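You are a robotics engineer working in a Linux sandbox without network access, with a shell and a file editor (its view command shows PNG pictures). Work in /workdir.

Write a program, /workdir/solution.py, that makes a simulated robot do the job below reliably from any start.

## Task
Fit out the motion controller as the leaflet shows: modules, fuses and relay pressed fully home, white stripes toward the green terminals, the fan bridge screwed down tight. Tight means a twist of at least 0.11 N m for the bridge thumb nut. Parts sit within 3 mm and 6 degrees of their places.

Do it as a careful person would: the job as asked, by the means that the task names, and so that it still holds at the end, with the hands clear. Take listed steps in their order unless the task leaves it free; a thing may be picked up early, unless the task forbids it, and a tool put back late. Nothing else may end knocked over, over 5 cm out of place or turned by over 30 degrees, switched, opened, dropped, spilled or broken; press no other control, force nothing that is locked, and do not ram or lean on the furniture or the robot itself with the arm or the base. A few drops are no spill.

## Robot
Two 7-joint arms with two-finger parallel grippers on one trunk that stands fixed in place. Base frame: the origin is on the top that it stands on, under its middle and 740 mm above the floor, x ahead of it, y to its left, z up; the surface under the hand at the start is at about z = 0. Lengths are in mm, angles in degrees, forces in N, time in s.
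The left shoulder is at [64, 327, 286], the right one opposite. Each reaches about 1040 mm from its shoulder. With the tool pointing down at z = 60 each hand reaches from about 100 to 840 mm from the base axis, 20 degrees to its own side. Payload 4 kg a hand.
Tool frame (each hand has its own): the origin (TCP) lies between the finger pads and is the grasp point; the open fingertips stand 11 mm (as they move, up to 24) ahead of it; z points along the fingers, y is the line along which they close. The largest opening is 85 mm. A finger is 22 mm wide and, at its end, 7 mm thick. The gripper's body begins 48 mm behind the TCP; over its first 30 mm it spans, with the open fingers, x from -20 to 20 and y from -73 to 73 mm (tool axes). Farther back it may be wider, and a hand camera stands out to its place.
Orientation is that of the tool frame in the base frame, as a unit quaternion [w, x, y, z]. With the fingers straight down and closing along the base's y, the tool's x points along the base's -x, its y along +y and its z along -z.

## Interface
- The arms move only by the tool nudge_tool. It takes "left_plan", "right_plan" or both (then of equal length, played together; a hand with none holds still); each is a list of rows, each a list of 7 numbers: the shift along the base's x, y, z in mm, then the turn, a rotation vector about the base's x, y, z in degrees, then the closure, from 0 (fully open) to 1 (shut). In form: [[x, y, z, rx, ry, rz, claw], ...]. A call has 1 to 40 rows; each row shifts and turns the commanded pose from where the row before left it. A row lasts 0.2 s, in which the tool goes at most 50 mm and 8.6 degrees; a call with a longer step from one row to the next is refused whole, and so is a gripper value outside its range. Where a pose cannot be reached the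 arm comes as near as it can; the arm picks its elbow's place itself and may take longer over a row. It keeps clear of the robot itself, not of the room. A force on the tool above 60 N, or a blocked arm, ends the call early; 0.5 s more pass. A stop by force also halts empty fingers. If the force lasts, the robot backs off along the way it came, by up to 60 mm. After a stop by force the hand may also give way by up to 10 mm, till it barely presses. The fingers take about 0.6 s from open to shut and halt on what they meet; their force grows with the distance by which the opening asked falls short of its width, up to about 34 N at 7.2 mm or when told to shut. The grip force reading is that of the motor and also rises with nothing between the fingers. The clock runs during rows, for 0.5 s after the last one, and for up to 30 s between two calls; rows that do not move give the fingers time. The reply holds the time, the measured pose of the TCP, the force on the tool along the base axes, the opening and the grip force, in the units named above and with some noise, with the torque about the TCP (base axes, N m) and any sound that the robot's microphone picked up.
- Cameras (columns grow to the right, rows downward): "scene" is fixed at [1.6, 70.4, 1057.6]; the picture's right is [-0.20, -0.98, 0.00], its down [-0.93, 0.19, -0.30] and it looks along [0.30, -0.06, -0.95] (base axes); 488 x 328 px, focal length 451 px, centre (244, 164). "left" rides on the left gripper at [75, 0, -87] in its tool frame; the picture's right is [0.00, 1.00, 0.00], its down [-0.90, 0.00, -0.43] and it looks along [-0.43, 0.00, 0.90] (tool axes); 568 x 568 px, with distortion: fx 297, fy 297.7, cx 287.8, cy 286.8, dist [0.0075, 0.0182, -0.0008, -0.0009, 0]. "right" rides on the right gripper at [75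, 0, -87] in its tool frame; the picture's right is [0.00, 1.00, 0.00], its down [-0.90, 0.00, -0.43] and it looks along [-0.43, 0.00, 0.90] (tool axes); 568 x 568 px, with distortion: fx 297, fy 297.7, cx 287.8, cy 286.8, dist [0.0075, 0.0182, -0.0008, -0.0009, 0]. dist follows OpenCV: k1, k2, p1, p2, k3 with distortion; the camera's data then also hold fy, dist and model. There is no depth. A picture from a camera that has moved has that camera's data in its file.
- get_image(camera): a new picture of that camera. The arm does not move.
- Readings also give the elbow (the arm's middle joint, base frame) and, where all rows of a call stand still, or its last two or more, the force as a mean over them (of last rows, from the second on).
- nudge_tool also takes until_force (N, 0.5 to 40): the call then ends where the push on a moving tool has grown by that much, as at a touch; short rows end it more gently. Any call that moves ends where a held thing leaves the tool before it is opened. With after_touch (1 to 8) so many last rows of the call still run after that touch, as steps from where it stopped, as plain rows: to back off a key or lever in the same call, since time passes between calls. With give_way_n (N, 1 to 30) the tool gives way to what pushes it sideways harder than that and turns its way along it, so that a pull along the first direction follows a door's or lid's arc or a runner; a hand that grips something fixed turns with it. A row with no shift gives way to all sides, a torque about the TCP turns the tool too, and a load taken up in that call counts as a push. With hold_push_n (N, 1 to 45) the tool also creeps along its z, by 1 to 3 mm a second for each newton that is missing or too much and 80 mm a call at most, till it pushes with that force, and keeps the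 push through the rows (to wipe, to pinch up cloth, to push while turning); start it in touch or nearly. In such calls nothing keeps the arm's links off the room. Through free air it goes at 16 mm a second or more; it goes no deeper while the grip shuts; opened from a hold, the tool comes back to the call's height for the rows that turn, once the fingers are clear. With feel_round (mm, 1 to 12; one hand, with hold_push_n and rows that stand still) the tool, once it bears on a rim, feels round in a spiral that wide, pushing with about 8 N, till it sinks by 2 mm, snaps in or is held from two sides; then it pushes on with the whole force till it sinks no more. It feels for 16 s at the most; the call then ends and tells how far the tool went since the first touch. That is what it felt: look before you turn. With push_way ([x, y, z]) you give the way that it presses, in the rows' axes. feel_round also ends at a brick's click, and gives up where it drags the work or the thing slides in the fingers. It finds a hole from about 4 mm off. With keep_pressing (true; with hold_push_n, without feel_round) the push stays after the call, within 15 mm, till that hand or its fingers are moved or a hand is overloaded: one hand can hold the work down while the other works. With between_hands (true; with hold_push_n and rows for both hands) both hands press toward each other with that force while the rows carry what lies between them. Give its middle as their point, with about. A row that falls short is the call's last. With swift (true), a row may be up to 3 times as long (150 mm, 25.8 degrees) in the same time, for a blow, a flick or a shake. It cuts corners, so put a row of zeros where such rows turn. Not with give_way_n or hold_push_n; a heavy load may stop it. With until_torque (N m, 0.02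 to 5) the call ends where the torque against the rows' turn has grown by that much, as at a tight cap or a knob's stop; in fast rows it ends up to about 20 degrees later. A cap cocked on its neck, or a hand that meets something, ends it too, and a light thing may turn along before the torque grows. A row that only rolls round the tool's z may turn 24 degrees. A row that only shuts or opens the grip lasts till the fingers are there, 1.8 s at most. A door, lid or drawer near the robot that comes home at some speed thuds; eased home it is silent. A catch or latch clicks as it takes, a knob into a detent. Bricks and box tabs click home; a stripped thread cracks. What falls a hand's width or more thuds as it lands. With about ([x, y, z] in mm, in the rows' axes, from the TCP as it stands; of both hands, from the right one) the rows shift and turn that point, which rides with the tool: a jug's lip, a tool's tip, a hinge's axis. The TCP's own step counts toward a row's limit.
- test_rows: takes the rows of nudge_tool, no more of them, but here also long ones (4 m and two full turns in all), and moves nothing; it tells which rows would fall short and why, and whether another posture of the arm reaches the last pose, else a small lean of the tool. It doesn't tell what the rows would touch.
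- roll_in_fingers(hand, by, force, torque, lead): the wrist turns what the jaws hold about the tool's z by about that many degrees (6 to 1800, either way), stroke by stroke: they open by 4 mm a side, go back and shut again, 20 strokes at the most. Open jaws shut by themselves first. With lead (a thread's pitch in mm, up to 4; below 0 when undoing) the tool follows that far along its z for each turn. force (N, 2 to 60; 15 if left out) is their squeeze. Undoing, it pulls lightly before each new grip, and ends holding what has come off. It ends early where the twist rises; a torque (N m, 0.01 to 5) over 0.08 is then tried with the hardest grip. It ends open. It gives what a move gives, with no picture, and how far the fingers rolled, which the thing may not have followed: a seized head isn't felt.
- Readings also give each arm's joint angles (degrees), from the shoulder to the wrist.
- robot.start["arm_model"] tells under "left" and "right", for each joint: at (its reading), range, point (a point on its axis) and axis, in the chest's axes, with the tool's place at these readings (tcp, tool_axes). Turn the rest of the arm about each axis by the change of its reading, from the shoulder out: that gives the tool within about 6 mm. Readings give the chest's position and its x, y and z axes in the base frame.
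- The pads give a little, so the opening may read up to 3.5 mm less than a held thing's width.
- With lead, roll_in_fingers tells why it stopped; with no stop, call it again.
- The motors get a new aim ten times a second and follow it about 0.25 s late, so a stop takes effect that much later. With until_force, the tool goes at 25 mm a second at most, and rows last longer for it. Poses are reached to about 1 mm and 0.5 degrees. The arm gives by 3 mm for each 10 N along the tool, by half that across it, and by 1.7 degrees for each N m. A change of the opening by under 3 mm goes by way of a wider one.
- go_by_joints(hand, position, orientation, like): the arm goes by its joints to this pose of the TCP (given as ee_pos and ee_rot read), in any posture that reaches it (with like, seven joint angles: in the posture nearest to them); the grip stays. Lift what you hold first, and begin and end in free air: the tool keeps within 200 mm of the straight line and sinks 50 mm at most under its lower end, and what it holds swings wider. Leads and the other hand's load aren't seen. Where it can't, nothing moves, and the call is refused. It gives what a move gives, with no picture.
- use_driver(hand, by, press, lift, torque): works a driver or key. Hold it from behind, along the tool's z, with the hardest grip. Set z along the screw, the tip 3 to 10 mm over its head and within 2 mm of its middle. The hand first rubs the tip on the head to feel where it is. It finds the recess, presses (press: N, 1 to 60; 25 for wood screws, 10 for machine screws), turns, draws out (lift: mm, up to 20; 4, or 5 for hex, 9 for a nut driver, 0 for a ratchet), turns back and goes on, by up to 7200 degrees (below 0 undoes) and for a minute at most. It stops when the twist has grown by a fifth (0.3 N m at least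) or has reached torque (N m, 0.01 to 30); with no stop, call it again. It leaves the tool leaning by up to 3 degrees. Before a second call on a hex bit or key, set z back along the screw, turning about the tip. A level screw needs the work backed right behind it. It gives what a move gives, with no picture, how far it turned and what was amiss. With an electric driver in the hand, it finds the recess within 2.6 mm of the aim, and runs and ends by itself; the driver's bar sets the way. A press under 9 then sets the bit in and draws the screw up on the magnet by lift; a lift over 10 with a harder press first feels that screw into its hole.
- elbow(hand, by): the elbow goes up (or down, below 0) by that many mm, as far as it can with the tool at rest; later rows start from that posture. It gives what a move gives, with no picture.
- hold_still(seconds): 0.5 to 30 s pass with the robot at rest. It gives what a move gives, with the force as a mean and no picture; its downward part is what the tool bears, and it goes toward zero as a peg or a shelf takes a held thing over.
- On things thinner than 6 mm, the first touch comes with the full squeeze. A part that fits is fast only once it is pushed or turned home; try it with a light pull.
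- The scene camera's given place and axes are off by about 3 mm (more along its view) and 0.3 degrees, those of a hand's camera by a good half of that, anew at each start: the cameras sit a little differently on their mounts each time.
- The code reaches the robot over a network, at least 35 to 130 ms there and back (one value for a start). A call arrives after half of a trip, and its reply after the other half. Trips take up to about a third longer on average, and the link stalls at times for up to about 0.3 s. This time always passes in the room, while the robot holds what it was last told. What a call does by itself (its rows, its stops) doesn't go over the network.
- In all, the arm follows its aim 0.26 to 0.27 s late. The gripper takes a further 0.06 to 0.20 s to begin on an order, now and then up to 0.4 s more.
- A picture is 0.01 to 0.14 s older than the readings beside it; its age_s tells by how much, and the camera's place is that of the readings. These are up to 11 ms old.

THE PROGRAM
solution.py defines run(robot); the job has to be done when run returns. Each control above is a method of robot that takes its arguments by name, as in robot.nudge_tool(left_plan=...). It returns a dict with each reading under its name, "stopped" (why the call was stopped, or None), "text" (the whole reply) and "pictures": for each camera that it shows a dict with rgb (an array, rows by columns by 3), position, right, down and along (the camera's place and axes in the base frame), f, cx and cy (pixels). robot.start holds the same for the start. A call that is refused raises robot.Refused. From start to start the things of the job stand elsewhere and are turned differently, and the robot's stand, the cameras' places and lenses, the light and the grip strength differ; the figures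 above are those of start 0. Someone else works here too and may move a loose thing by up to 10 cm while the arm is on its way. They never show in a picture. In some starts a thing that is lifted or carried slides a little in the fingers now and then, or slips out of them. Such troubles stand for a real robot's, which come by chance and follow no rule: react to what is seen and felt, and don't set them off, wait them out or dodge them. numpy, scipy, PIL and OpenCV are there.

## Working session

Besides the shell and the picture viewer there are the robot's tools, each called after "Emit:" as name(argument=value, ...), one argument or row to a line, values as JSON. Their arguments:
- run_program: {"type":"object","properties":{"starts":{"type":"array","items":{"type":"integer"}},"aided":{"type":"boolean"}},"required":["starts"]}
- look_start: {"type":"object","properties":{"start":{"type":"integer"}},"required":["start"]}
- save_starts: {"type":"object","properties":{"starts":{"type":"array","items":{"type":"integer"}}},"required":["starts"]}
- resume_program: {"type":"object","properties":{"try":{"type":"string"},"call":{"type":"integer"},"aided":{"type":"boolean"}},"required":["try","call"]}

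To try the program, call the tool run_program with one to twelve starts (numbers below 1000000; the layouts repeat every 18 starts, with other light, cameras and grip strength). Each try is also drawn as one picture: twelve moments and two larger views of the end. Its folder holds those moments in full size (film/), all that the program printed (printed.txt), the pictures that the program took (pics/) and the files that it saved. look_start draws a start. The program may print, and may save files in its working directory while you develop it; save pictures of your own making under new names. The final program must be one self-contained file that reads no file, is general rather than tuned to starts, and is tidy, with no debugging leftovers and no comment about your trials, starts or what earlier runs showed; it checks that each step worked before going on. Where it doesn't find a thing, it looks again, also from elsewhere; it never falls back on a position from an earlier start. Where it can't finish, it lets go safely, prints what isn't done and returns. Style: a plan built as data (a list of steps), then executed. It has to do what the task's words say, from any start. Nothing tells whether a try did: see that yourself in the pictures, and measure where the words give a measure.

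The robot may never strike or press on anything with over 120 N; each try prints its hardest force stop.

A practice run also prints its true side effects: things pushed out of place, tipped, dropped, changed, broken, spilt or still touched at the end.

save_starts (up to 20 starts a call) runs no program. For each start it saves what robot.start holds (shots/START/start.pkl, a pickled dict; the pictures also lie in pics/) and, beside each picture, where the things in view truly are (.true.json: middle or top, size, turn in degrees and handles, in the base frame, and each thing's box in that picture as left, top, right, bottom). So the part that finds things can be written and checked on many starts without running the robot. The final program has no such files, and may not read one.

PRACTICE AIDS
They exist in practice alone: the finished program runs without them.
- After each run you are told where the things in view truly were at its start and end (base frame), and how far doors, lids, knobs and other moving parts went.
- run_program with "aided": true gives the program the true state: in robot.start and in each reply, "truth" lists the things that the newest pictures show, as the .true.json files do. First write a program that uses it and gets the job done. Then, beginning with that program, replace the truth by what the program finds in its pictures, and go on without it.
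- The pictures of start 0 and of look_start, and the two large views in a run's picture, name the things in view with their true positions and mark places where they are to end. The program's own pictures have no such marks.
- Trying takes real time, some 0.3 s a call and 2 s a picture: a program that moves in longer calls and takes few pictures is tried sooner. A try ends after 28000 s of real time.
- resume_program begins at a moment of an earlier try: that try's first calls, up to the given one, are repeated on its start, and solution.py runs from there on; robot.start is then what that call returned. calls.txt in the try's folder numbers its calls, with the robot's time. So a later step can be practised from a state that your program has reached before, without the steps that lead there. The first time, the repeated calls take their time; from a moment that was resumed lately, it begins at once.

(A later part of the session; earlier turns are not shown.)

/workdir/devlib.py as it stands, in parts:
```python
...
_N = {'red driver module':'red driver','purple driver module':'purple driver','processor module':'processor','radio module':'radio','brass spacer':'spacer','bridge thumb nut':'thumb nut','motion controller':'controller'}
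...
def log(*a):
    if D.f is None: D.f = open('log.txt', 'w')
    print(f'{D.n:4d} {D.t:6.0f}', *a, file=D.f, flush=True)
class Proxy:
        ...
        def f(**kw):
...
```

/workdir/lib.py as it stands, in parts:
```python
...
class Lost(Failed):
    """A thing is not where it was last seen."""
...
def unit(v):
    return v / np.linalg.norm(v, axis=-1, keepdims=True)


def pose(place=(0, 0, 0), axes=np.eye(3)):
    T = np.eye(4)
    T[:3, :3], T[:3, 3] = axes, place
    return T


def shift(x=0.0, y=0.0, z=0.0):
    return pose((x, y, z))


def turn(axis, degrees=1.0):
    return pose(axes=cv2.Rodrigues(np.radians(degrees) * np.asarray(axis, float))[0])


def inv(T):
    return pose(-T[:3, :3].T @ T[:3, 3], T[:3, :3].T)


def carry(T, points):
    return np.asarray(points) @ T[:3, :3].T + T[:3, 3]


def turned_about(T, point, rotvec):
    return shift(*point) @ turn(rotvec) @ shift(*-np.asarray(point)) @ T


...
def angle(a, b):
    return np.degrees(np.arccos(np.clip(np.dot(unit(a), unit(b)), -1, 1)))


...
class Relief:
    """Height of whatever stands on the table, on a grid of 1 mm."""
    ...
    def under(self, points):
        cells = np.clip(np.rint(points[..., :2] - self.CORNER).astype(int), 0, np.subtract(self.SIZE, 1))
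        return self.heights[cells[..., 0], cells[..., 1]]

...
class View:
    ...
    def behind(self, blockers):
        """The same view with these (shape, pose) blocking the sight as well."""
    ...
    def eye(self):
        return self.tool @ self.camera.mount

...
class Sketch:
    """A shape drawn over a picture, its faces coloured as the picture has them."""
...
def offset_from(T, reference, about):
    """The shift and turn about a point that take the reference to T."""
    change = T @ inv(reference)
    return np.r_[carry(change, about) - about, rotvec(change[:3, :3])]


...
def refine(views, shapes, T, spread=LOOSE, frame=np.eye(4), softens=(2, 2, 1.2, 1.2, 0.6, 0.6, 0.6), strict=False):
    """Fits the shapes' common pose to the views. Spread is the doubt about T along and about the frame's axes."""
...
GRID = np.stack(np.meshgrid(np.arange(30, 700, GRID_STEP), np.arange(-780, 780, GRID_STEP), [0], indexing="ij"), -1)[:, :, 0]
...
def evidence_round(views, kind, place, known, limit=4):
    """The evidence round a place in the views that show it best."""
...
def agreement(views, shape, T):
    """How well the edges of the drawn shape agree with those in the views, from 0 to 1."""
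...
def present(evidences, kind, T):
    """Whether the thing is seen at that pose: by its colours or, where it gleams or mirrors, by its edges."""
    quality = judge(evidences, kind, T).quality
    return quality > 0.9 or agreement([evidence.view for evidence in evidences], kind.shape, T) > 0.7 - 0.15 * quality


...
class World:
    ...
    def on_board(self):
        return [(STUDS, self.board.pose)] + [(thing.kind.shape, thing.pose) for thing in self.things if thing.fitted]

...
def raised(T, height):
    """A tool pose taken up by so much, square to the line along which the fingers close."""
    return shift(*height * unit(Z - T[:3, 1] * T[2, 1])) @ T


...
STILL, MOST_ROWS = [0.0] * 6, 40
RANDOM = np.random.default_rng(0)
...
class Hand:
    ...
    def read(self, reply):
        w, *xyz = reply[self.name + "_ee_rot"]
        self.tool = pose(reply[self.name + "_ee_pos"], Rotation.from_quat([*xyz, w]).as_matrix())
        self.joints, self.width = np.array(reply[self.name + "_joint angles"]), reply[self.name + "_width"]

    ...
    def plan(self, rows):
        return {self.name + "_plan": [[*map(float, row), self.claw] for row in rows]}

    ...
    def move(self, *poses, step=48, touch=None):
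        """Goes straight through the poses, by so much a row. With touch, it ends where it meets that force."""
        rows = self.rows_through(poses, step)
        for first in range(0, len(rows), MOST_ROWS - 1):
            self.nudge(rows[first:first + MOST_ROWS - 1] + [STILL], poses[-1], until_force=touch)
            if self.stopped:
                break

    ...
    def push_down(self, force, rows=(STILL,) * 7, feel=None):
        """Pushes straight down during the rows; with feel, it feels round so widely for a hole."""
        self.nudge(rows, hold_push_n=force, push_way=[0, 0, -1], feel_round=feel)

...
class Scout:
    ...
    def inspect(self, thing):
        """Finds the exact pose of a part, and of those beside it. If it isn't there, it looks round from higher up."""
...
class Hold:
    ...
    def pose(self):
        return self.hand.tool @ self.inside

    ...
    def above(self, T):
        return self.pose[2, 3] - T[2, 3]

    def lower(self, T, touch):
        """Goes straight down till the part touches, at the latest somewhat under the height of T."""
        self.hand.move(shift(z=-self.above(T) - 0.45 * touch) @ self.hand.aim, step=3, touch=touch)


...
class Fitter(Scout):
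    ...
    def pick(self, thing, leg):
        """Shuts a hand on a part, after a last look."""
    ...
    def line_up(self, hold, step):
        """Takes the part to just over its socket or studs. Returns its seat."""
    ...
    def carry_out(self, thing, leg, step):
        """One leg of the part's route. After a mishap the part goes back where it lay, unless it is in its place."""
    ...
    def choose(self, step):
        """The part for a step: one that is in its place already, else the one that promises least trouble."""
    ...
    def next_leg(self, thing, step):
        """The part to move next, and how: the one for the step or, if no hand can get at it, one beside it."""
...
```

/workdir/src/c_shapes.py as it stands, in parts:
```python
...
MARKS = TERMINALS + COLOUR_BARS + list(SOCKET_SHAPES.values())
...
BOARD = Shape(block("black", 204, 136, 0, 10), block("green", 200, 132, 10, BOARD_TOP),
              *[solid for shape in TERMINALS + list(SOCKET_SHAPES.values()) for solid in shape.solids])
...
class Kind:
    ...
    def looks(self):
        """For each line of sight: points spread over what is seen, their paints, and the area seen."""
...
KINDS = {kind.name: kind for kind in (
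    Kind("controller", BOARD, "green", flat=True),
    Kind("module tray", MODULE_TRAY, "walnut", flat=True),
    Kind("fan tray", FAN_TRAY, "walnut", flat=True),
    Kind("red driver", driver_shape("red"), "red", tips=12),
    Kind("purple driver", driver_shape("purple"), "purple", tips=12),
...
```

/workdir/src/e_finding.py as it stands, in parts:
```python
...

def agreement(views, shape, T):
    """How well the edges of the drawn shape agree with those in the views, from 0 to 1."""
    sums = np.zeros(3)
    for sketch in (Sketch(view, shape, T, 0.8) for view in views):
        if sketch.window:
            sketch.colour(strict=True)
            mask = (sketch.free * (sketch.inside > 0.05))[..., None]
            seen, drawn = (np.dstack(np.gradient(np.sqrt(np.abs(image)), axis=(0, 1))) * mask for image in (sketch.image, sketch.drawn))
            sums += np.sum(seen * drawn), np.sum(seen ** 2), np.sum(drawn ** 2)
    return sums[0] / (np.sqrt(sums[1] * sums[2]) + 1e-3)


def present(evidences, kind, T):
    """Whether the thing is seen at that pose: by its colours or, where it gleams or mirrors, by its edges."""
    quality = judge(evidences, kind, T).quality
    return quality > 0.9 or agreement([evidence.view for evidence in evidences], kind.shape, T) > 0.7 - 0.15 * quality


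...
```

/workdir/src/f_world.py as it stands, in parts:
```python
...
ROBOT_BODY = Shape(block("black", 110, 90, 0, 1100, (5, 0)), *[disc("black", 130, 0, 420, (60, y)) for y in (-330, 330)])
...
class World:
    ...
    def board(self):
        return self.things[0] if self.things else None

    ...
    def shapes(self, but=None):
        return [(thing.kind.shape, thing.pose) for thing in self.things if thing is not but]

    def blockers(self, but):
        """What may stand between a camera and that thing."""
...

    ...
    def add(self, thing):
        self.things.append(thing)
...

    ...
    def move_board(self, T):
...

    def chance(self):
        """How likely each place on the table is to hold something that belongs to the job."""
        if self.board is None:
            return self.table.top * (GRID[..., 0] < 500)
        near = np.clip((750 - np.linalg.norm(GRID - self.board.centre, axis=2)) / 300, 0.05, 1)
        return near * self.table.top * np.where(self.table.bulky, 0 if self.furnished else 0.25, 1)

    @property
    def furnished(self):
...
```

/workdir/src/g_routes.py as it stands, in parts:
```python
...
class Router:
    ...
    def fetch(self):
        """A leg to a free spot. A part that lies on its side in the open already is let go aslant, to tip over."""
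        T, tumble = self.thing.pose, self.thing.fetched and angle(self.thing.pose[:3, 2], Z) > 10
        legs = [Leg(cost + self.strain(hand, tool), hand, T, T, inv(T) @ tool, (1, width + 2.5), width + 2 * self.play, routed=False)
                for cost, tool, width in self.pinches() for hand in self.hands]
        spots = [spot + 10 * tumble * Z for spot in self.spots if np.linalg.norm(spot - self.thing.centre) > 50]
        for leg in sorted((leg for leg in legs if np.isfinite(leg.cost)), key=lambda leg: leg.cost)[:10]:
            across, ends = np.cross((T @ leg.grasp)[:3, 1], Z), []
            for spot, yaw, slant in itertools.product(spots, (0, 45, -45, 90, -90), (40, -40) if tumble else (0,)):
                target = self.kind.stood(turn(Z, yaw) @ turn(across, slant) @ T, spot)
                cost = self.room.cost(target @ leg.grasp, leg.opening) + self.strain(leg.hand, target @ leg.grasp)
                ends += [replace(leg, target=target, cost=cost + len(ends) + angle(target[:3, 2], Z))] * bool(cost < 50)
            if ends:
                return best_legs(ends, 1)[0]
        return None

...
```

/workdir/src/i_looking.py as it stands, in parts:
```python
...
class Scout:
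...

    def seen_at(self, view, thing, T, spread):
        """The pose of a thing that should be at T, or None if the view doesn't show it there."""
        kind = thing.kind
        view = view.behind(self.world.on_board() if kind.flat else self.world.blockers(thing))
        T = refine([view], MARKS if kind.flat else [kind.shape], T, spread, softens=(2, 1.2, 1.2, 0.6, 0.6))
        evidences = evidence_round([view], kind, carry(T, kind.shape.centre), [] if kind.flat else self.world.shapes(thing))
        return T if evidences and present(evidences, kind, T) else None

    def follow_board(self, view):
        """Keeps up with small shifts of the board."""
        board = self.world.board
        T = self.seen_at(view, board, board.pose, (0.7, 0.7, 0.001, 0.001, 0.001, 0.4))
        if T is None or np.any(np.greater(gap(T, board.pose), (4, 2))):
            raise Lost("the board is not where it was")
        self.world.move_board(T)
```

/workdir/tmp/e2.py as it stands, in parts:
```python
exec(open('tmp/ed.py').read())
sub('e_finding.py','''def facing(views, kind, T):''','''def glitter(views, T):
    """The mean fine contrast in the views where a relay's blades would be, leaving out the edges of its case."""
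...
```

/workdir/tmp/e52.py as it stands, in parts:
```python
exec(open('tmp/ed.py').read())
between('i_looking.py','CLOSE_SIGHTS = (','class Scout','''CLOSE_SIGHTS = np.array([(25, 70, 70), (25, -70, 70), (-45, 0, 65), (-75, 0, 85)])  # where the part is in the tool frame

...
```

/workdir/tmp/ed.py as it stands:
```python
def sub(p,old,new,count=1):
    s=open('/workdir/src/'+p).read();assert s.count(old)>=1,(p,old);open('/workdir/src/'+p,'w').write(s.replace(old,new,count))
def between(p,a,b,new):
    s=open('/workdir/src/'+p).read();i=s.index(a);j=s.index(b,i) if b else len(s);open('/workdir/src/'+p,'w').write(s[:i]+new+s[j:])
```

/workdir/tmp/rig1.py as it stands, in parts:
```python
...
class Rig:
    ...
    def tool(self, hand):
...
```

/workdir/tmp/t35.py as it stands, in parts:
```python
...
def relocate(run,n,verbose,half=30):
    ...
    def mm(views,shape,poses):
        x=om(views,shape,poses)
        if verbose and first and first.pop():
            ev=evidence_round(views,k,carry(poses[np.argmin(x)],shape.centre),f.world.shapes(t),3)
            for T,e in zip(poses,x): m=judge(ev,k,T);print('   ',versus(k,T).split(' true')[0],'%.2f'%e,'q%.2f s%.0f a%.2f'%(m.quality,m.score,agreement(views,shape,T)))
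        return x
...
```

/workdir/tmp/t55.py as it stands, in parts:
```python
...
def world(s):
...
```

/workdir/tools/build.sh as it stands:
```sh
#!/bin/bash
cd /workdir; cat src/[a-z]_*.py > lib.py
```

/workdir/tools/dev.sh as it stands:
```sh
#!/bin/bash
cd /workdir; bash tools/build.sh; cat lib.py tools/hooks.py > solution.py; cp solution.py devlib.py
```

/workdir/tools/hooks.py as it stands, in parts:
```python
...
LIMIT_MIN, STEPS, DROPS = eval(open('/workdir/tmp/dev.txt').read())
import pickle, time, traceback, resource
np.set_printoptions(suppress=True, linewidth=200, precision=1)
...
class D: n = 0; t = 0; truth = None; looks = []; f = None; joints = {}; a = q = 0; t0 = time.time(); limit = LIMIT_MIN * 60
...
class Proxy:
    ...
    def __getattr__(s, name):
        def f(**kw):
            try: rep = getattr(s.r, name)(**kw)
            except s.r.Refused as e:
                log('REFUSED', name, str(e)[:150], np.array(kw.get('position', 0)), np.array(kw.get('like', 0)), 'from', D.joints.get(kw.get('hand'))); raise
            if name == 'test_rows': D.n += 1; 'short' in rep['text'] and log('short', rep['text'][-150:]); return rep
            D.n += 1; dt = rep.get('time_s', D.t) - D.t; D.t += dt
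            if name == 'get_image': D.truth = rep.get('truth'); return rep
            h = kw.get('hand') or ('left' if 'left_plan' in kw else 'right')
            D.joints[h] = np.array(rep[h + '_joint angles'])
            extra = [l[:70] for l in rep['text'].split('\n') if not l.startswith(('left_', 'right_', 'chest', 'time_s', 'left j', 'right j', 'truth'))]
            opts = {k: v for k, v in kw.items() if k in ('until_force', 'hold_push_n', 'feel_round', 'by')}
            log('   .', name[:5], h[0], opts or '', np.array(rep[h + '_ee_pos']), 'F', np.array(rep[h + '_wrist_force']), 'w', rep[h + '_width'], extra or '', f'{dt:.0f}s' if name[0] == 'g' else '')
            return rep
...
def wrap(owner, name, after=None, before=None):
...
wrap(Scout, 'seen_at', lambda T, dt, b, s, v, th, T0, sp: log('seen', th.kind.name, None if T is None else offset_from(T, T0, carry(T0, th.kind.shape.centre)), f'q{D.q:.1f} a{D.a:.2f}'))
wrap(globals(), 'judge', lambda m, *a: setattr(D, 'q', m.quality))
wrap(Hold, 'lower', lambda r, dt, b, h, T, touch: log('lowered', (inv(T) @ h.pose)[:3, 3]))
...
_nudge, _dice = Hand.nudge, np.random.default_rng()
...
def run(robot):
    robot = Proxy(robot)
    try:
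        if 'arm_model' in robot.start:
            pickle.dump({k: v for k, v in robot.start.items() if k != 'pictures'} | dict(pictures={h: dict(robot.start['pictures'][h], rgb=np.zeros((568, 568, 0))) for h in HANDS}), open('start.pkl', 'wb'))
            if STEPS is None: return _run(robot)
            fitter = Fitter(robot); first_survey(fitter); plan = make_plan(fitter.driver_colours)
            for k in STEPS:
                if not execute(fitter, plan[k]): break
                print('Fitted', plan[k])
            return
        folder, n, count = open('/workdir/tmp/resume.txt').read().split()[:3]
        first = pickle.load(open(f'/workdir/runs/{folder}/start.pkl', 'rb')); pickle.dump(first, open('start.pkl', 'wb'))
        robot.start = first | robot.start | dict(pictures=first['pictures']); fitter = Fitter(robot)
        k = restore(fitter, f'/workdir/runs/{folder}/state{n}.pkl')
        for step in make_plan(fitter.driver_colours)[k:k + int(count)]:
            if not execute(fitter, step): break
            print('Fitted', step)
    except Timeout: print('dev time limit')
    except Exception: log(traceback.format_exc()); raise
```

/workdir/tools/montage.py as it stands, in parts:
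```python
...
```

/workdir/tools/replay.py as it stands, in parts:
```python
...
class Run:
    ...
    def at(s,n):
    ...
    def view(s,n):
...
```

```bash
cd /workdir && cat > tmp/t67.py <<'E'
import sys,time;sys.path.insert(0,'tools')
from replay import *
def agree(v,T):
    return np.mean([a for a in (agreement([v],s,T) for s in MARKS) if a] or 0)
for a in sys.argv[1:]:
    run,n=a.split(':');n=int(n);r=Run('017_start'+run);f=r.at(n-1);v=r.view(n);b=f.world.board
    tr=[t for t in r.looks[n]['truth'] if t['name']=='motion controller']
    part=KINDS[r.step.part];L=[t for t in r.looks[n]['truth'] if t['name']=='fan bridge']
    v=v.behind(f.world.on_board())
    if 'bridge' in r.step.part and L: v=v.behind([(part.shape,shift(*L[0]['centre'])@turn(Z,L[0]['yaw'])@shift(*-part.shape.centre))])
    print(a,r.step,'true shift',tr and (tr[0]['centre']-b.centre,tr[0]['yaw'],round(np.degrees(np.arctan2(b.pose[1,0],b.pose[0,0])),1)))
    for sp,so in (((0.7,0.7,.001,.001,.001,.4),(2,1.2,1.2,.6,.6)),((3,3,.001,.001,.001,1.5),(6,6,5,5,4,4,3,3,2,2,1.2,1.2,.6,.6)),((3,3,.001,.001,.001,1.5),(8,8,8,6,6,6,4,4,4,3,3,2,2,1.2,1.2,.6,.6))):
        t0=time.time();T=refine([v],MARKS,b.pose,sp,softens=so)
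        print('    ',offset_from(T,b.pose,b.centre)[[0,1,5]],'a%.2f'%agree(v,T),'whole %.2f'%agreement([v],BOARD,T),'%.1fs'%(time.time()-t0))
E
OMP_NUM_THREADS=1 python tmp/t67.py 29:784 34:1351 27:651 35:1012 34:1600 19:861 19:855 20:996 25:707 35:121 35:178 20:868 22:593
```

```text
29:784 fan bridge (both studs) true shift (array([-5.3 , -2.37, 18.11]), -97.0, np.float64(-95.1))
     [-0.88 -0.83 -0.11] a0.44 whole 0.22 0.4s
     [-2.05 -1.48  0.18] a0.45 whole 0.27 1.0s
     [-2.06 -1.43  0.26] a0.44 whole 0.28 1.4s
34:1351 fan bridge (both studs) true shift (array([-3.03,  3.33, 18.15]), -147.0, np.float64(-148.3))
     [-1.23  0.89  0.09] a0.40 whole 0.25 0.3s
     [-2.73  2.46  0.56] a0.59 whole 0.47 1.0s
     [-1.29  1.82 -0.35] a0.49 whole 0.31 1.4s
27:651 fan bridge (both studs) true shift (array([-3.97, -0.66, 18.05]), 179.0, np.float64(-179.9))
     [-1.93 -0.36 -0.83] a0.72 whole 0.19 0.4s
     [-3.58 -0.35 -0.92] a0.85 whole 0.28 1.1s
     [-3.59 -0.35 -0.92] a0.85 whole 0.28 1.5s
35:1012 fan bridge (both studs) true shift (array([ 0.49, -1.1 , 18.15]), -90.0, np.float64(-88.9))
     [ 0.57 -1.49 -0.72] a0.87 whole 0.51 0.4s
     [ 0.67 -1.56 -0.76] a0.87 whole 0.50 1.2s
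     [ 0.74 -1.53 -0.8 ] a0.87 whole 0.50 1.5s
34:1600 fan bridge (both studs) true shift (array([ 0.88, -1.51, 18.15]), -147.0, np.float64(-147.4))
     [ 0.64 -2.01  0.01] a0.83 whole 0.55 0.5s
     [ 0.77 -2.14 -0.05] a0.81 whole 0.55 1.4s
     [ 1.   -2.25 -0.22] a0.79 whole 0.53 1.5s
19:861 fan bridge (both studs) true shift (array([-0.93, -0.17, 18.15]), -110.0, np.float64(-110.5))
     [-0.9   0.09  0.02] a0.88 whole 0.49 0.3s
     [-0.93  0.04  0.08] a0.89 whole 0.49 1.1s
     [-0.91  0.02  0.09] a0.89 whole 0.49 1.4s
19:855 fan bridge (both studs) true shift (array([-0.93, -0.17, 18.15]), -110.0, np.float64(-110.5))
     [-1.02  0.2   0.03] a0.86 whole 0.62 0.4s
     [-1.02  0.2   0.03] a0.85 whole 0.62 1.2s
     [-1.02  0.2   0.03] a0.85 whole 0.62 1.6s
20:996 fan bridge (both studs) true shift (array([ 1.11, -0.24, 18.15]), -90.0, np.float64(-90.0))
     [ 0.82  0.07 -0.32] a0.85 whole 0.49 0.4s
     [ 0.93  0.07 -0.31] a0.85 whole 0.49 1.1s
     [ 0.95  0.09 -0.33] a0.85 whole 0.49 1.5s
25:707 fan bridge (both studs) true shift (array([ 0.38, -0.25, 17.99]), -90.0, np.float64(-89.6))
     [ 0.08 -0.21 -0.12] a0.86 whole 0.39 0.4s
     [ 0.09 -0.22 -0.13] a0.86 whole 0.39 1.1s
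     [ 0.08 -0.21 -0.12] a0.86 whole 0.39 1.5s
35:121 red driver (axis 1 socket) true shift (array([-0.15, -0.33, 18.23]), -89.0, np.float64(-89.0))
     [ 0.22 -0.29  0.06] a0.86 whole 0.49 0.6s
     [ 0.22 -0.29  0.06] a0.86 whole 0.49 1.6s
     [ 0.22 -0.29  0.06] a0.86 whole 0.49 2.2s
35:178 purple driver (axis 2 socket) true shift (array([-0.37, -0.04, 18.23]), -89.0, np.float64(-89.0))
     [-0.16 -0.    0.03] a0.88 whole 0.47 0.6s
     [-0.17 -0.    0.02] a0.88 whole 0.47 1.6s
     [-0.16 -0.    0.02] a0.88 whole 0.47 2.1sTraceback (most recent call last):
  File "/workdir/tmp/t67.py", line 6, in <module>
    run,n=a.split(':');n=int(n);r=Run('017_start'+run);f=r.at(n-1);v=r.view(n);b=f.world.board
                                                                     ~~~~~~^^^
  File "/workdir/tools/replay.py", line 24, in view
    l=s.looks[n];rgb=cv2.imread(s.pics[n])[...,::-1].copy();devlib.D.truth=l['truth']
      ~~~~~~~^^^
KeyError: 868
```

```bash
cd /workdir && cat > tmp/e3.py <<'E'
exec(open('tmp/ed.py').read())
sub('e_finding.py','''def agreement(views, shape, T):
    """How well the edges of the drawn shape agree with those in the views, from 0 to 1."""
    sums = np.zeros(3)
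    for sketch in (Sketch(view, shape, T, 0.8) for view in views):''','''def agreement(views, shapes, T):
    """How well the edges of the drawn shapes agree with those in the views, from 0 to 1."""
    sums = np.zeros(3)
    for sketch in (Sketch(view, shape, T, 0.8) for view in views for shape in shapes):''')
sub('e_finding.py','''for evidence in evidences], kind.shape, T) > 0.7''','''for evidence in evidences], [kind.shape], T) > 0.7''')
E
python tmp/e3.py; tools/dev.sh; sed -i 's/agreement(views,shape,T)/agreement(views,[shape],T)/' tmp/t35.py
cat > tmp/t68.py <<'E'
import sys,time;sys.path.insert(0,'tools')
from replay import *
for run in sys.argv[1:]:
    r=Run('017_start'+run);out=[]
    ns=[int(l.split()[0]) for l in open(r.dir+'/log.txt') if ' seen controller' in l]
    for n in ns:
        f=r.at(n-1);v=r.view(n);b=f.world.board;part=KINDS[r.step.part]
        v=v.behind(f.world.on_board())
        from devlib import _N
        L=[t for t in r.looks[n]['truth'] if _N.get(t['name'],t['name'])==part.name]
        if L:
            t=min(L,key=lambda t:np.linalg.norm(t['centre']-v.tool[:3,3]))
            v=v.behind([(part.shape,shift(*t['centre'])@turn(Z,t['yaw'])@shift(*-part.shape.centre))])
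        T=refine([v],MARKS,b.pose,(0.7,0.7,.001,.001,.001,.4),softens=(2,1.2,1.2,.6,.6));a=agreement([v],MARKS,T);s='%.0f'%(100*a)
        k=0
        while a<0.75 and k<4:
            T=refine([v],MARKS,T,(3,3,.001,.001,.001,1.5),softens=(5,4,4,3,3,2,2,1.2,.6));a=agreement([v],MARKS,T);k+=1;s+='>%.0f'%(100*a)
        if k: s=f'[{n} {s} {offset_from(T,b.pose,b.centre)[[0,1,5]]}]'
        out.append(s)
    print(run,' '.join(out),flush=True)
E
(OMP_NUM_THREADS=1 python tmp/t68.py 29 34 27 19 20 21 > tmp/o1.txt 2>&1 &  OMP_NUM_THREADS=1 python tmp/t68.py 22 23 25 30 33 35 > tmp/o2.txt 2>&1; wait); cat tmp/o1.txt tmp/o2.txt
```

```text
29 86 93 80 88 92 94 82 88 86 90 81 87 [491 75>74>74>74>74 [-0.7  -0.12  0.04]] 80 [527 73>74>74>74>73 [-0.15  0.5   0.38]] 88 [592 67>65>65>65>65 [-0.32 -0.31 -0.14]] 86 [625 68>65>64>64>64 [-0.98 -0.49 -0.42]] 88 92 93 91 92 93 [774 44>46>61>61>61 [-4.89 -2.21 -1.52]] [784 39>47>68>67>67 [-5.04 -1.96 -1.57]] 95 93 87 93 86
34 92 94 92 93 91 94 90 93 86 88 86 88 81 77 77 87 [564 66>60>60>60>60 [-0.54  0.33 -0.08]] 85 [1228 73>70>69>68>68 [-0.84  0.79 -0.33]] [1236 67>82 [ 0.3  -2.05  0.27]] [1273 72>72>72>72>72 [ 0.43 -1.24  0.64]] 84 86 86 92 [1351 43>75 [-2.73  2.39  0.58]] 92
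27 88 92 85 90 91 93 81 88 88 91 92 94 91 92 87 91 78 85 [540 71>64>64>64>63 [-0.08  0.85  0.06]] 89 91 89 88 90 80 [651 67>80 [-3.48 -0.37 -0.92]] 78 92 93 92 89
19 77 89 75 87 77 85 76 84 89 90 84 78 87 84 86 [655 73>71>71>70>69 [-0.42  0.41  0.54]] 87 [688 71>70>70>70>70 [-0.26 -0.4  -0.12]] 85 [752 68>67>67>67>67 [-0.25 -0.33 -0.29]] 85 89 92 84 88 93 95 92 88 93 93
20 87 94 81 89 79 89 85 90 89 93 85 87 87 84 84 88 79 88 [757 70>69>69>69>69 [-1.1  -0.29 -0.4 ]] 88 92 92 90 90 91 91 95 93 96 77 95
21 88 94 78 87 80 87 80 87 89 93 84 85 83 88 89 89 [1035 60>60>61>61>61 [ 0.09 -0.   -0.34]] 85
22 90 95 90 93 94 96 91 95 85 89 87 90 88 89 80 90 [419 67>65>65>64>64 [-0.24  0.1  -0.22]] 83 79 87 92 93 90 90 91 90 91 93 [753 71>64>46>24>15 [ 5.8  -0.04  0.12]] 84 83
23 86 93 87 92 82 88 82 88 86 90 79 85 79 85 78 88 76 86 [500 74>70>70>70>70 [-0.54 -0.88 -0.35]] 88 87 89 89 85 92 95 95 89 87 93
25 88 94 78 86 80 88 81 88 88 90 84 87 [442 57>73>73>73>73 [ 0.01 -0.9  -0.19]] 80 87 87 84 89 [574 66>67>67>67>67 [-1.   -0.68 -0.38]] 88 93 94 89 88 81 89 86 93 83 93 76
30 88 93 [149 69>69>69>69>69 [-0.16 -0.05 -0.16]] 79 [182 66>66>66>66>66 [-0.23 -0.22  0.1 ]] 78 80 87 90 93 77 77 [407 53>81 [-2.42 -0.52  0.  ]] [414 68>87 [-2.53 -0.43 -0.03]] 78 80 79 88 79 88 95 85 93 93 [698 67>77 [ 0.93 -0.4   0.12]] [823 68>68>68>68>68 [-1.45 -0.01 -0.15]] 81
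33 
35 89 91 88 93 82 88 84 90 92 94 84 84 82 88 81 89 78 87 77 89 92 90 92 92 93 94 91 95 95 86
```

```bash
cd /workdir && cat > tmp/e4.py <<'E'
exec(open('tmp/ed.py').read())
between('i_looking.py','    def seen_at(','@@END@@','') if False else None
s=open('src/i_looking.py').read();i=s.index('    def seen_at(')
s=s[:i]+'''    def seen_at(self, view, thing, T, spread):
        """The pose of a part that should be at T, or None if the view doesn't show it there."""
        kind, view = thing.kind, view.behind(self.world.blockers(thing))
        T = refine([view], [kind.shape], T, spread, softens=(2, 1.2, 1.2, 0.6, 0.6))
        evidences = evidence_round([view], kind, carry(T, kind.shape.centre), self.world.shapes(thing))
        return T if evidences and present(evidences, kind, T) else None

    def follow_board(self, view):
        """Keeps up with small shifts of the board."""
        views, T, fits = [view.behind(self.world.on_board())], self.world.board.pose, []
        for doubt, softens in [(0.7, (2, 1.2))] + [(3, (5, 4, 4, 3, 3, 2, 2))] * 3:
            T = refine(views, MARKS, T, np.multiply(doubt, (1, 1, 0.001, 0.001, 0.001, 0.55)), softens=(*softens, 1.2, 0.6, 0.6))
            fits.append((agreement(views, MARKS, T), T))
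            if fits[-1][0] > 0.8:
                break
        agreed, T = max(fits, key=lambda fit: fit[0])
        if agreed < 0.52:
            raise Lost("the board is not where it was")
        self.world.move_board(T)
'''
open('src/i_looking.py','w').write(s)
sub('f_world.py','''        if self.board is None:
            return self.table.top * (GRID[..., 0] < 500)
        near = np.clip((750 - np.linalg.norm(GRID - self.board.centre, axis=2)) / 300, 0.05, 1)
        return near * self.table.top * np.where(self.table.bulky, 0 if self.furnished else 0.25, 1)''','''        if self.board is None:
            return self.table.top * (GRID[..., 0] < 500)
        robot = Relief()
        robot.add(ROBOT_BODY, np.eye(4))
        near = np.clip((750 - np.linalg.norm(GRID - self.board.centre, axis=2)) / 300, 0.05, 1) * (robot.under(GRID) == 0)
        return near * self.table.top * np.where(self.table.bulky, 0 if self.furnished else 0.25, 1)''')
sub('g_routes.py','''ends += [replace(leg, target=target, cost=cost + len(ends) + angle(target[:3, 2], Z))] * bool(cost < 50)''',
'''extra = len(ends) + angle(target[:3, 2], Z) + tumble * RANDOM.uniform(0, 150)
                ends += [replace(leg, target=target, cost=cost + extra)] * bool(cost < 50)''')
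E
python tmp/e4.py; tools/dev.sh; tools/brief.sh 017_start34 1351 1620 | cut -c1-260 | grep -v "glide\|swing" | head -50; cat tmp/ed.py
```

```text
1351   2483 seen controller None q0.7 a0.13
1351   2483 FAIL in advance : the board is not where it was
1433   2643 survey 53s ['red', 'purple', 'red', 'purple', 'purple'] [('controller', [227.0, 99.0]), ('module tray', [289.0, 340.0]), ('fan bridge', [-3.0, -317.0]), ('fan tray', [300.0, -125.0]), ('thumb nut', 
1433   2643 ===== fan bridge (both studs) 239 MB real 5823 cpu 761
1437   2666 detour [ 69.6  43.8  -0.2  84.6 -25.6  51.2 -83.9] 0s
1437   2666 detour [ 69.6  43.8  -0.2  84.6 -25.6  51.2 -83.9] 0s
1438   2670 detour [ 95.6  29.1  13.6  98.4 -23.7  53.5 -97.1] 0s
1438   2670 FAIL in advance : the arm found no way there
1438   2670 ===== fan bridge (both studs) 239 MB real 5856 cpu 764
1442   2674 detour [ 74.8  43.7   8.7  84.9 -32.9  53.5 -78.3] 1s
1443   2678 detour [ 92.   28.4  17.   95.3 -14.3  60.  -72. ] 0s
1443   2678 REFUSED go_by_joints it found no way there; nothing moved [ -87.9 -191.1  109.9] [ 134.6   53.    37.9   73.9  -11.3   66.8 -102.8] from [ 92.   28.4  17.   95.3 -14.3  60.  -72. ]
1443   2678 REFUSED go_by_joints it found no way there; nothing moved [ -87.9 -191.1  109.9] [139.1  56.5  49.1  73.9 -21.3  68.8 -95.7] from [ 92.   28.4  17.   95.3 -14.3  60.  -72. ]
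1443   2678 REFUSED go_by_joints it found no way there; nothing moved [ -87.9 -191.1  109.9] [142.6  60.7  59.5  73.9 -30.8  71.8 -89.1] from [ 92.   28.4  17.   95.3 -14.3  60.  -72. ]
1443   2678 REFUSED go_by_joints it found no way there; nothing moved [ -87.9 -191.1  109.9] [145.1  65.3  69.2  73.9 -39.7  75.7 -83.3] from [ 92.   28.4  17.   95.3 -14.3  60.  -72. ]
1443   2678 REFUSED go_by_joints it found no way there; nothing moved [ -87.9 -191.1  109.9] [ 129.1   50.3   25.8   73.9   -1.    66.1 -110.2] from [ 92.   28.4  17.   95.3 -14.3  60.  -72. ]
1445   2684 REFUSED go_by_joints it found no way there; nothing moved [ -87.9 -191.1  109.9] [  98.4   53.6  -36.3   73.1   46.    78.8 -142.2] from [  98.4   53.6  -36.3   73.1   46.    78.8 -142.2]
1450   2688 locate fan bridge q0.3 a0.43 NONE near [  -2.5 -317.1    6.9] T161 yaw148 | err [-244.5 -391.1  -43.1] true T0 yaw32.0 4s
1450   2688 detour [ 96.9  59.3 -45.1  65.7  62.   67.8 -88.1] 1s
1450   2688 detour [ 96.9  59.3 -45.1  65.7  62.   67.8 -88.1] 1s
1450   2688 detour [ 96.9  59.3 -45.1  65.7  62.   67.8 -88.1] 1s
1454   2702 detour [ 96.9  59.3 -45.1  65.7  62.   67.8 -88.1] 1s
1454   2702 detour [ 96.9  59.3 -45.1  65.7  62.   67.8 -88.1] 1s
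1454   2702 detour [ 96.9  59.3 -45.1  65.7  62.   67.8 -88.1] 1s
1455   2702 short m and 25.0 degrees; no clear posture reaches the last pose from here; it does with the tool turned by [-26.0, -15.0, 0.0] degrees about the base axes)
1455   2702 REFUSED go_by_joints it found no way there; nothing moved [-113.2 -186.8  167.9] [-116.8   -7.6   96.2  135.5   10.9   44.2   85.2] from [-51.4 -31.7  75.8 138.3  37.7  56.6  71.9]
1457   2714 FAIL in advance : stopped in row 32 (right hand): the arm was blocked (hand on the other arm); the commanded pose is now the measured one
1457   2714 ===== fan bridge (both studs) 239 MB real 5947 cpu 780
1457   2714 detour [ 96.9  59.3 -45.1  65.7  62.   67.8 -88.1] 1s
1457   2714 detour [ 96.9  59.3 -45.1  65.7  62.   67.8 -88.1] 1s
1457   2714 detour [ 96.9  59.3 -45.1  65.7  62.   67.8 -88.1] 1s
1459   2722 REFUSED go_by_joints it found no way there; nothing moved [-103.1 -375.2   89.1] [-135.8   23.7   30.   138.7  -10.1   39.8   22.3] from [-135.8   23.7   30.   138.7  -10.1   39.8   22.3]
1460   2722 short ow 2, 3, 4, 5, 6, 7, 8, 9 (row 2: the arm would meet the other arm; short by 2.0 mm and 4.0 degrees; another posture of the arm reaches the last pose)
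1461   2722 short ll short: row 3, 4, 5, 6 (row 3: the arm would meet the other arm; short by 6.0 mm and 18.0 degrees; another posture of the arm reaches the last pose)
1462   2722 short mm and 14.0 degrees; no clear posture reaches the last pose from here; it does with the tool turned by [26.0, -16.0, 0.0] degrees about the base axes)
1462   2722 REFUSED go_by_joints it found no way there; nothing moved [-154.3 -328.   109.9] [-140.6   21.4   26.2  133.8    7.7   41.1 -140.1] from [-135.8   23.7   30.   138.7  -10.1   39.8   22.3]
1462   2722 REFUSED go_by_joints it found no way there; nothing moved [-154.3 -328.   109.9] [-125.6   25.8   46.6  133.8   -4.5   40.8 -124.9] from [-135.8   23.7   30.   138.7  -10.1   39.8   22.3]
1462   2722 REFUSED go_by_joints it found no way there; nothing moved [-154.3 -328.   109.9] [-116.5   31.9   61.3  133.8  -16.3   42.6 -110.1] from [-135.8   23.7   30.   138.7  -10.1   39.8   22.3]
1464   2732 detour [ 96.9  59.3 -45.1  65.7  62.   67.8 -88.1] 1s
1464   2732 detour [ 96.9  59.3 -45.1  65.7  62.   67.8 -88.1] 1s
1464   2732 detour [ 96.9  59.3 -45.1  65.7  62.   67.8 -88.1] 1s
1464   2732 REFUSED go_by_joints it found no way there; nothing moved [-103.1 -259.    89.1] [-57.8 -28.9 137.8 134.9  20.3  44.9 -31.2] from [-110.9   19.4   32.3  138.3    9.1   37.9 -134.7]
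1464   2732 REFUSED go_by_joints it found no way there; nothing moved [-103.1 -259.    89.1] [-43.9 -24.9 156.9 134.9   9.6  42.4 -17.2] from [-110.9   19.4   32.3  138.3    9.1   37.9 -134.7]
1464   2732 REFUSED go_by_joints it found no way there; nothing moved [-157.7 -227.5  104.5] [-55.6 -30.9 140.6 123.   18.2  54.  -26.5] from [-110.9   19.4   32.3  138.3    9.1   37.9 -134.7]
1466   2744 detour [ 96.9  59.3 -45.1  65.7  62.   67.8 -88.1] 1s
1466   2744 detour [ 96.9  59.3 -45.1  65.7  62.   67.8 -88.1] 1s
1466   2744 detour [ 96.9  59.3 -45.1  65.7  62.   67.8 -88.1] 1s
1467   2744 short  mm and 23.0 degrees; no clear posture reaches the last pose from here; it does with the tool turned by [3.0, -14.0, 4.0] degrees about the base axes)
1467   2744 REFUSED go_by_joints it found no way there; nothing moved [-103.1 -259.    89.1] [-156.    48.3   76.8  134.9  -43.6   63.4   56.4] from [-129.5   23.2    2.5  129.     4.2   47.9    8.6]
1467   2744 REFUSED go_by_joints it found no way there; nothing moved [-103.1 -259.    89.1] [-154.4   55.7   84.4  134.9  -47.2   70.5   64. ] from [-129.5   23.2    2.5  129.     4.2   47.9    8.6]
def sub(p,old,new,count=1):
    s=open('/workdir/src/'+p).read();assert s.count(old)>=1,(p,old);open('/workdir/src/'+p,'w').write(s.replace(old,new,count))
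def between(p,a,b,new):
    s=open('/workdir/src/'+p).read();i=s.index(a);j=s.index(b,i) if b else len(s);open('/workdir/src/'+p,'w').write(s[:i]+new+s[j:])
```

```bash
cd /workdir && python - <<'E'
s=open('tools/hooks.py').read()
s=s.replace("""                print('Fitted', plan[k])
            return
""","""                print('Fitted', plan[k])
            if os.path.exists('/workdir/tmp/exp.py'): exec(open('/workdir/tmp/exp.py').read(), globals() | dict(fitter=fitter, plan=plan))
            return
""").replace("import pickle, time,","import os, pickle, time,")
s=s.replace("""        def f(**kw):
            try: rep""","""        def f(**kw):
            if time.time() - D.t0 > D.limit + 120: raise Timeout
            try: rep""")
s=s.replace("wrap(globals(), 'judge',","wrap(Scout, 'follow_board', lambda r, dt, b, s, v: log('board', offset_from(s.world.board.pose, b, b[:3, 3])[[0, 1, 5]], f'a{D.a:.2f}'), lambda s, v: s.world.board.pose)\nwrap(globals(), 'judge',")
open('tools/hooks.py','w').write(s)
E
cat > tmp/exp.py <<'E'
def wig(a,n):
    rows=[]
    for way in (X,Y,unit(X+Y)):
        for k in [1]*n+[-1]*(2*n)+[1]*n: rows.append([*(k*a/n*way),0,0,0])
    return rows+[STILL]*3
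step=plan[12]
for attempt in range(6):
    try:
        thing=fitter.choose(step);fitter.inspect(thing);thing,leg=fitter.next_leg(thing,step)
        if leg.last: hold=fitter.pick(thing,leg);break
        fitter.carry_out(thing,leg,step)
    except Failed as e: log('x',e)
hand=hold.hand
for k in range(12):
    seat=fitter.line_up(hold,step);way=turn(Z,_dice.uniform(0,360))[:3,0]
    for _ in range(3):
        hand.move(shift(z=-hold.above(seat)+10)@hand.aim,step=3,touch=4)
        if hold.above(seat)<13: break
        hand.push_down(9,feel=3)
    hand.move(shift(*0.6*way)@turned_about(hand.aim,hand.aim[:3,3],Z*_dice.uniform(-.2,.2)))
    hold.lower(seat,4);t0=D.t;hs=[round(hold.above(seat),1)]
    for _ in range(3):
        if hold.above(seat)<1.3: break
        m='BCD'[k%3]
        if m=='B': hand.push_down(5,wig(1.5,3))
        if m=='C': hand.push_down(6,feel=1)
        if m=='D': hand.push_down(3,wig(0.9,3))
        hold.lower(seat,4);hs.append(round(hold.above(seat),1))
    log('RESULT','BCD'[k%3],np.array(hs),f'{D.t-t0:.0f}s',(inv(seat)@hold.pose)[:2,3])
    hold.leg=replace(hold.leg,target=seat)
    hand.move(raised(hand.aim,20),step=3)
E
echo "25, [10,11], 0" > tmp/dev.txt; tools/dev.sh
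```

```text
(no output)
```

Emit:
run_program(
  starts=[27,29,34,33],
  aided=true,
)

```text
start 27: the program ran to its end; ended at 602 s after 328 calls; force stops 0; side effects: ctl bridge is still touched; picture: runs/019_start27/film.png
truly, at the start (base frame, mm): motion controller middle [370.0, -185.0, 29.0], turned -180.0 degrees; brass spacer middle [227.0, -228.0, 15.0], turned -146.0 degrees; brass spacer middle [236.0, -174.0, 15.0], turned 39.0 degrees; fan bridge middle [353.0, -467.0, 15.0], turned 94.0 degrees; red driver module middle [458.0, 65.0, 11.0], turned 69.0 degrees; purple driver module middle [209.0, -96.0, 11.0], turned -59.0 degrees; red driver module middle [461.0, 1.0, 11.0], turned -62.0 degrees; purple driver module middle [258.0, 258.0, 8.0], turned 110.0 degrees; purple driver module middle [250.0, 148.0, 19.0], turned 153.0 degrees; blue fuse middle [475.0, 165.0, 3.0], turned -9.0 degrees; yellow fuse middle [413.0, -31.0, 3.0], turned -139.0 degrees; relay middle [371.0, 142.0, 24.0], turned 94.0 degrees; processor module middle [198.0, 105.0, 10.0], turned -51.0 degrees; radio module middle [280.0, 223.0, 10.0], turned 91.0 degrees; bridge thumb nut middle [449.0, -437.0, 16.0], turned 95.0 degrees; module board middle [338.0, 90.0, 8.0], turned -90.0 degrees
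truly, at the end (base frame, mm): motion controller middle [370.0, -185.0, 29.0], turned -180.0 degrees; brass spacer middle [279.0, -213.0, 27.0], turned 178.0 degrees; brass spacer middle [463.0, -212.0, 27.0], turned 19.0 degrees; fan bridge middle [370.0, -212.0, 70.0], turned -180.0 degrees; red driver module middle [458.0, 65.0, 11.0], turned 69.0 degrees; purple driver module middle [209.0, -96.0, 11.0], turned -59.0 degrees; red driver module middle [461.0, 1.0, 11.0], turned -62.0 degrees; purple driver module middle [258.0, 258.0, 8.0], turned 110.0 degrees; purple driver module middle [250.0, 148.0, 19.0], turned 153.0 degrees; blue fuse middle [475.0, 165.0, 3.0], turned -9.0 degrees; yellow fuse middle [413.0, -31.0, 3.0], turned -139.0 degrees; relay middle [371.0, 142.0, 24.0], turned 94.0 degrees; processor module middle [198.0, 105.0, 10.0], turned -51.0 degrees; radio module middle [280.0, 223.0, 10.0], turned 91.0 degrees; bridge thumb nut middle [200.0, -367.0, 8.0], turned -52.0 degrees; bridge thumb nut middle [449.0, -437.0, 16.0], turned 95.0 degrees
Fitted spacer (first stud)
Fitted spacer (second stud)

start 29: the program ran to its end; ended at 628 s after 329 calls; force stops 0; side effects: ctl bridge is still touched; picture: runs/019_start29/film.png
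truly, at the start (base frame, mm): motion controller middle [298.0, -15.0, 29.0], turned -95.0 degrees; brass spacer middle [391.0, -150.0, 23.0], turned 86.0 degrees; brass spacer middle [321.0, -209.0, 23.0], turned -101.0 degrees; fan bridge middle [308.0, -352.0, 13.0], turned -116.0 degrees; red driver module middle [351.0, 383.0, 11.0], turned 1.0 degrees; purple driver module middle [200.0, 353.0, 11.0], turned 164.0 degrees; red driver module middle [152.0, -154.0, 11.0], turned 15.0 degrees; purple driver module middle [356.0, 312.0, 19.0], turned 134.0 degrees; purple driver module middle [158.0, 47.0, 11.0], turned -142.0 degrees; blue fuse middle [379.0, 257.0, 10.0], turned 103.0 degrees; yellow fuse middle [364.0, 151.0, 11.0], turned -52.0 degrees; relay middle [257.0, 149.0, 23.0], turned -128.0 degrees; processor module middle [404.0, 353.0, 10.0], turned 15.0 degrees; radio module middle [245.0, 386.0, 10.0], turned 134.0 degrees; bridge thumb nut middle [406.0, 11.0, 8.0], turned 122.0 degrees; bridge thumb nut middle [407.0, -46.0, 8.0], turned -171.0 degrees
truly, at the end (base frame, mm): motion controller middle [299.0, -16.0, 29.0], turned -96.0 degrees; brass spacer middle [335.0, 73.0, 27.0], turned -13.0 degrees; brass spacer middle [318.0, -110.0, 27.0], turned 10.0 degrees; fan bridge middle [327.0, -19.0, 70.0], turned -96.0 degrees; red driver module middle [351.0, 383.0, 11.0], turned 1.0 degrees; purple driver module middle [200.0, 353.0, 11.0], turned 164.0 degrees; red driver module middle [152.0, -154.0, 11.0], turned 15.0 degrees; purple driver module middle [356.0, 312.0, 19.0], turned 134.0 degrees; purple driver module middle [158.0, 47.0, 11.0], turned -142.0 degrees; blue fuse middle [379.0, 257.0, 10.0], turned 103.0 degrees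; yellow fuse middle [364.0, 151.0, 11.0], turned -52.0 degrees; relay middle [257.0, 149.0, 23.0], turned -128.0 degrees; processor module middle [404.0, 353.0, 10.0], turned 15.0 degrees; radio module middle [245.0, 386.0, 10.0], turned 134.0 degrees; bridge thumb nut middle [406.0, 11.0, 8.0], turned 122.0 degrees; bridge thumb nut middle [407.0, -46.0, 8.0], turned -171.0 degrees
Fitted spacer (first stud)
Fitted spacer (second stud)

start 34: the program ran to its end; ended at 601 s after 325 calls; force stops 0; side effects: ctl bridge is still touched; picture: runs/019_start34/film.png
truly, at the start (base frame, mm): motion controller middle [230.0, 97.0, 29.0], turned -148.0 degrees; brass spacer middle [391.0, -117.0, 23.0], turned -33.0 degrees; brass spacer middle [378.0, -6.0, 15.0], turned -99.0 degrees; fan bridge middle [328.0, -250.0, 8.0], turned -5.0 degrees; red driver module middle [266.0, 460.0, 11.0], turned 123.0 degrees; purple driver module middle [250.0, 401.0, 19.0], turned -5.0 degrees; red driver module middle [422.0, 152.0, 11.0], turned 120.0 degrees; purple driver module middle [353.0, 424.0, 19.0], turned 79.0 degrees; purple driver module middle [337.0, 499.0, 11.0], turned -93.0 degrees; blue fuse middle [377.0, 74.0, 3.0], turned 77.0 degrees; yellow fuse middle [300.0, 486.0, 3.0], turned 79.0 degrees; relay middle [150.0, 405.0, 12.0], turned -7.0 degrees; processor module middle [408.0, 256.0, 10.0], turned -80.0 degrees; radio module middle [412.0, 388.0, 10.0], turned -41.0 degrees; bridge thumb nut middle [153.0, -173.0, 8.0], turned -84.0 degrees; bridge thumb nut middle [106.0, -86.0, 8.0], turned -11.0 degrees
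truly, at the end (base frame, mm): motion controller middle [230.0, 97.0, 29.0], turned -150.0 degrees; brass spacer middle [164.0, 26.0, 27.0], turned 50.0 degrees; brass spacer middle [323.0, 120.0, 27.0], turned -57.0 degrees; fan bridge middle [244.0, 74.0, 70.0], turned 30.0 degrees; red driver module middle [266.0, 460.0, 11.0], turned 123.0 degrees; purple driver module middle [250.0, 401.0, 19.0], turned -5.0 degrees; red driver module middle [422.0, 152.0, 11.0], turned 120.0 degrees; purple driver module middle [353.0, 424.0, 19.0], turned 79.0 degrees; blue fuse middle [377.0, 74.0, 3.0], turned 77.0 degrees; relay middle [150.0, 405.0, 12.0], turned -7.0 degrees; bridge thumb nut middle [153.0, -173.0, 8.0], turned -84.0 degrees; bridge thumb nut middle [106.0, -86.0, 8.0], turned -11.0 degrees; fan parts board middle [298.0, -125.0, 10.0], turned -90.0 degrees; module board middle [288.0, 340.0, 8.0], turned -90.0 degrees; controller leaflet middle [561.0, 220.0, 133.0], turned -90.0 degrees
Fitted spacer (first stud)
Fitted spacer (second stud)

start 33: the program ran to its end; ended at 820 s after 431 calls; force stops 0; side effects: ctl bridge is still touched; picture: runs/019_start33/film.png
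truly, at the start (base frame, mm): motion controller middle [331.0, -253.0, 29.0], turned 83.0 degrees; brass spacer middle [301.0, -560.0, 23.0], turned -69.0 degrees; brass spacer middle [371.0, -615.0, 15.0], turned 140.0 degrees; fan bridge middle [257.0, -452.0, 16.0], turned -179.0 degrees; red driver module middle [218.0, 118.0, 11.0], turned -35.0 degrees; purple driver module middle [202.0, -348.0, 11.0], turned -132.0 degrees; red driver module middle [452.0, -204.0, 11.0], turned 136.0 degrees; purple driver module middle [445.0, 89.0, 11.0], turned 170.0 degrees; purple driver module middle [448.0, -74.0, 11.0], turned -142.0 degrees; blue fuse middle [228.0, -88.0, 3.0], turned 178.0 degrees; yellow fuse middle [194.0, -118.0, 3.0], turned 139.0 degrees; relay middle [170.0, -37.0, 15.0], turned -178.0 degrees; processor module middle [205.0, 20.0, 10.0], turned 143.0 degrees; radio module middle [480.0, -6.0, 10.0], turned 126.0 degrees; bridge thumb nut middle [189.0, -266.0, 8.0], turned -33.0 degrees; bridge thumb nut middle [200.0, -203.0, 8.0], turned 106.0 degrees
truly, at the end (base frame, mm): motion controller middle [331.0, -252.0, 29.0], turned 84.0 degrees; brass spacer middle [293.0, -341.0, 27.0], turned -126.0 degrees; brass spacer middle [313.0, -158.0, 27.0], turned -104.0 degrees; fan bridge middle [303.0, -250.0, 70.0], turned -96.0 degrees; red driver module middle [218.0, 118.0, 11.0], turned -35.0 degrees; purple driver module middle [202.0, -348.0, 11.0], turned -132.0 degrees; red driver module middle [452.0, -204.0, 11.0], turned 136.0 degrees; purple driver module middle [445.0, 89.0, 11.0], turned 170.0 degrees; purple driver module middle [448.0, -74.0, 11.0], turned -142.0 degrees; blue fuse middle [228.0, -88.0, 3.0], turned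 178.0 degrees; yellow fuse middle [194.0, -118.0, 3.0], turned 139.0 degrees; relay middle [170.0, -37.0, 15.0], turned -178.0 degrees; processor module middle [205.0, 20.0, 10.0], turned 143.0 degrees; radio module middle [480.0, -6.0, 10.0], turned 126.0 degrees; bridge thumb nut middle [189.0, -266.0, 8.0], turned -33.0 degrees; bridge thumb nut middle [200.0, -203.0, 8.0], turned 106.0 degrees
Fitted spacer (first stud)
Fitted spacer (second stud)
```

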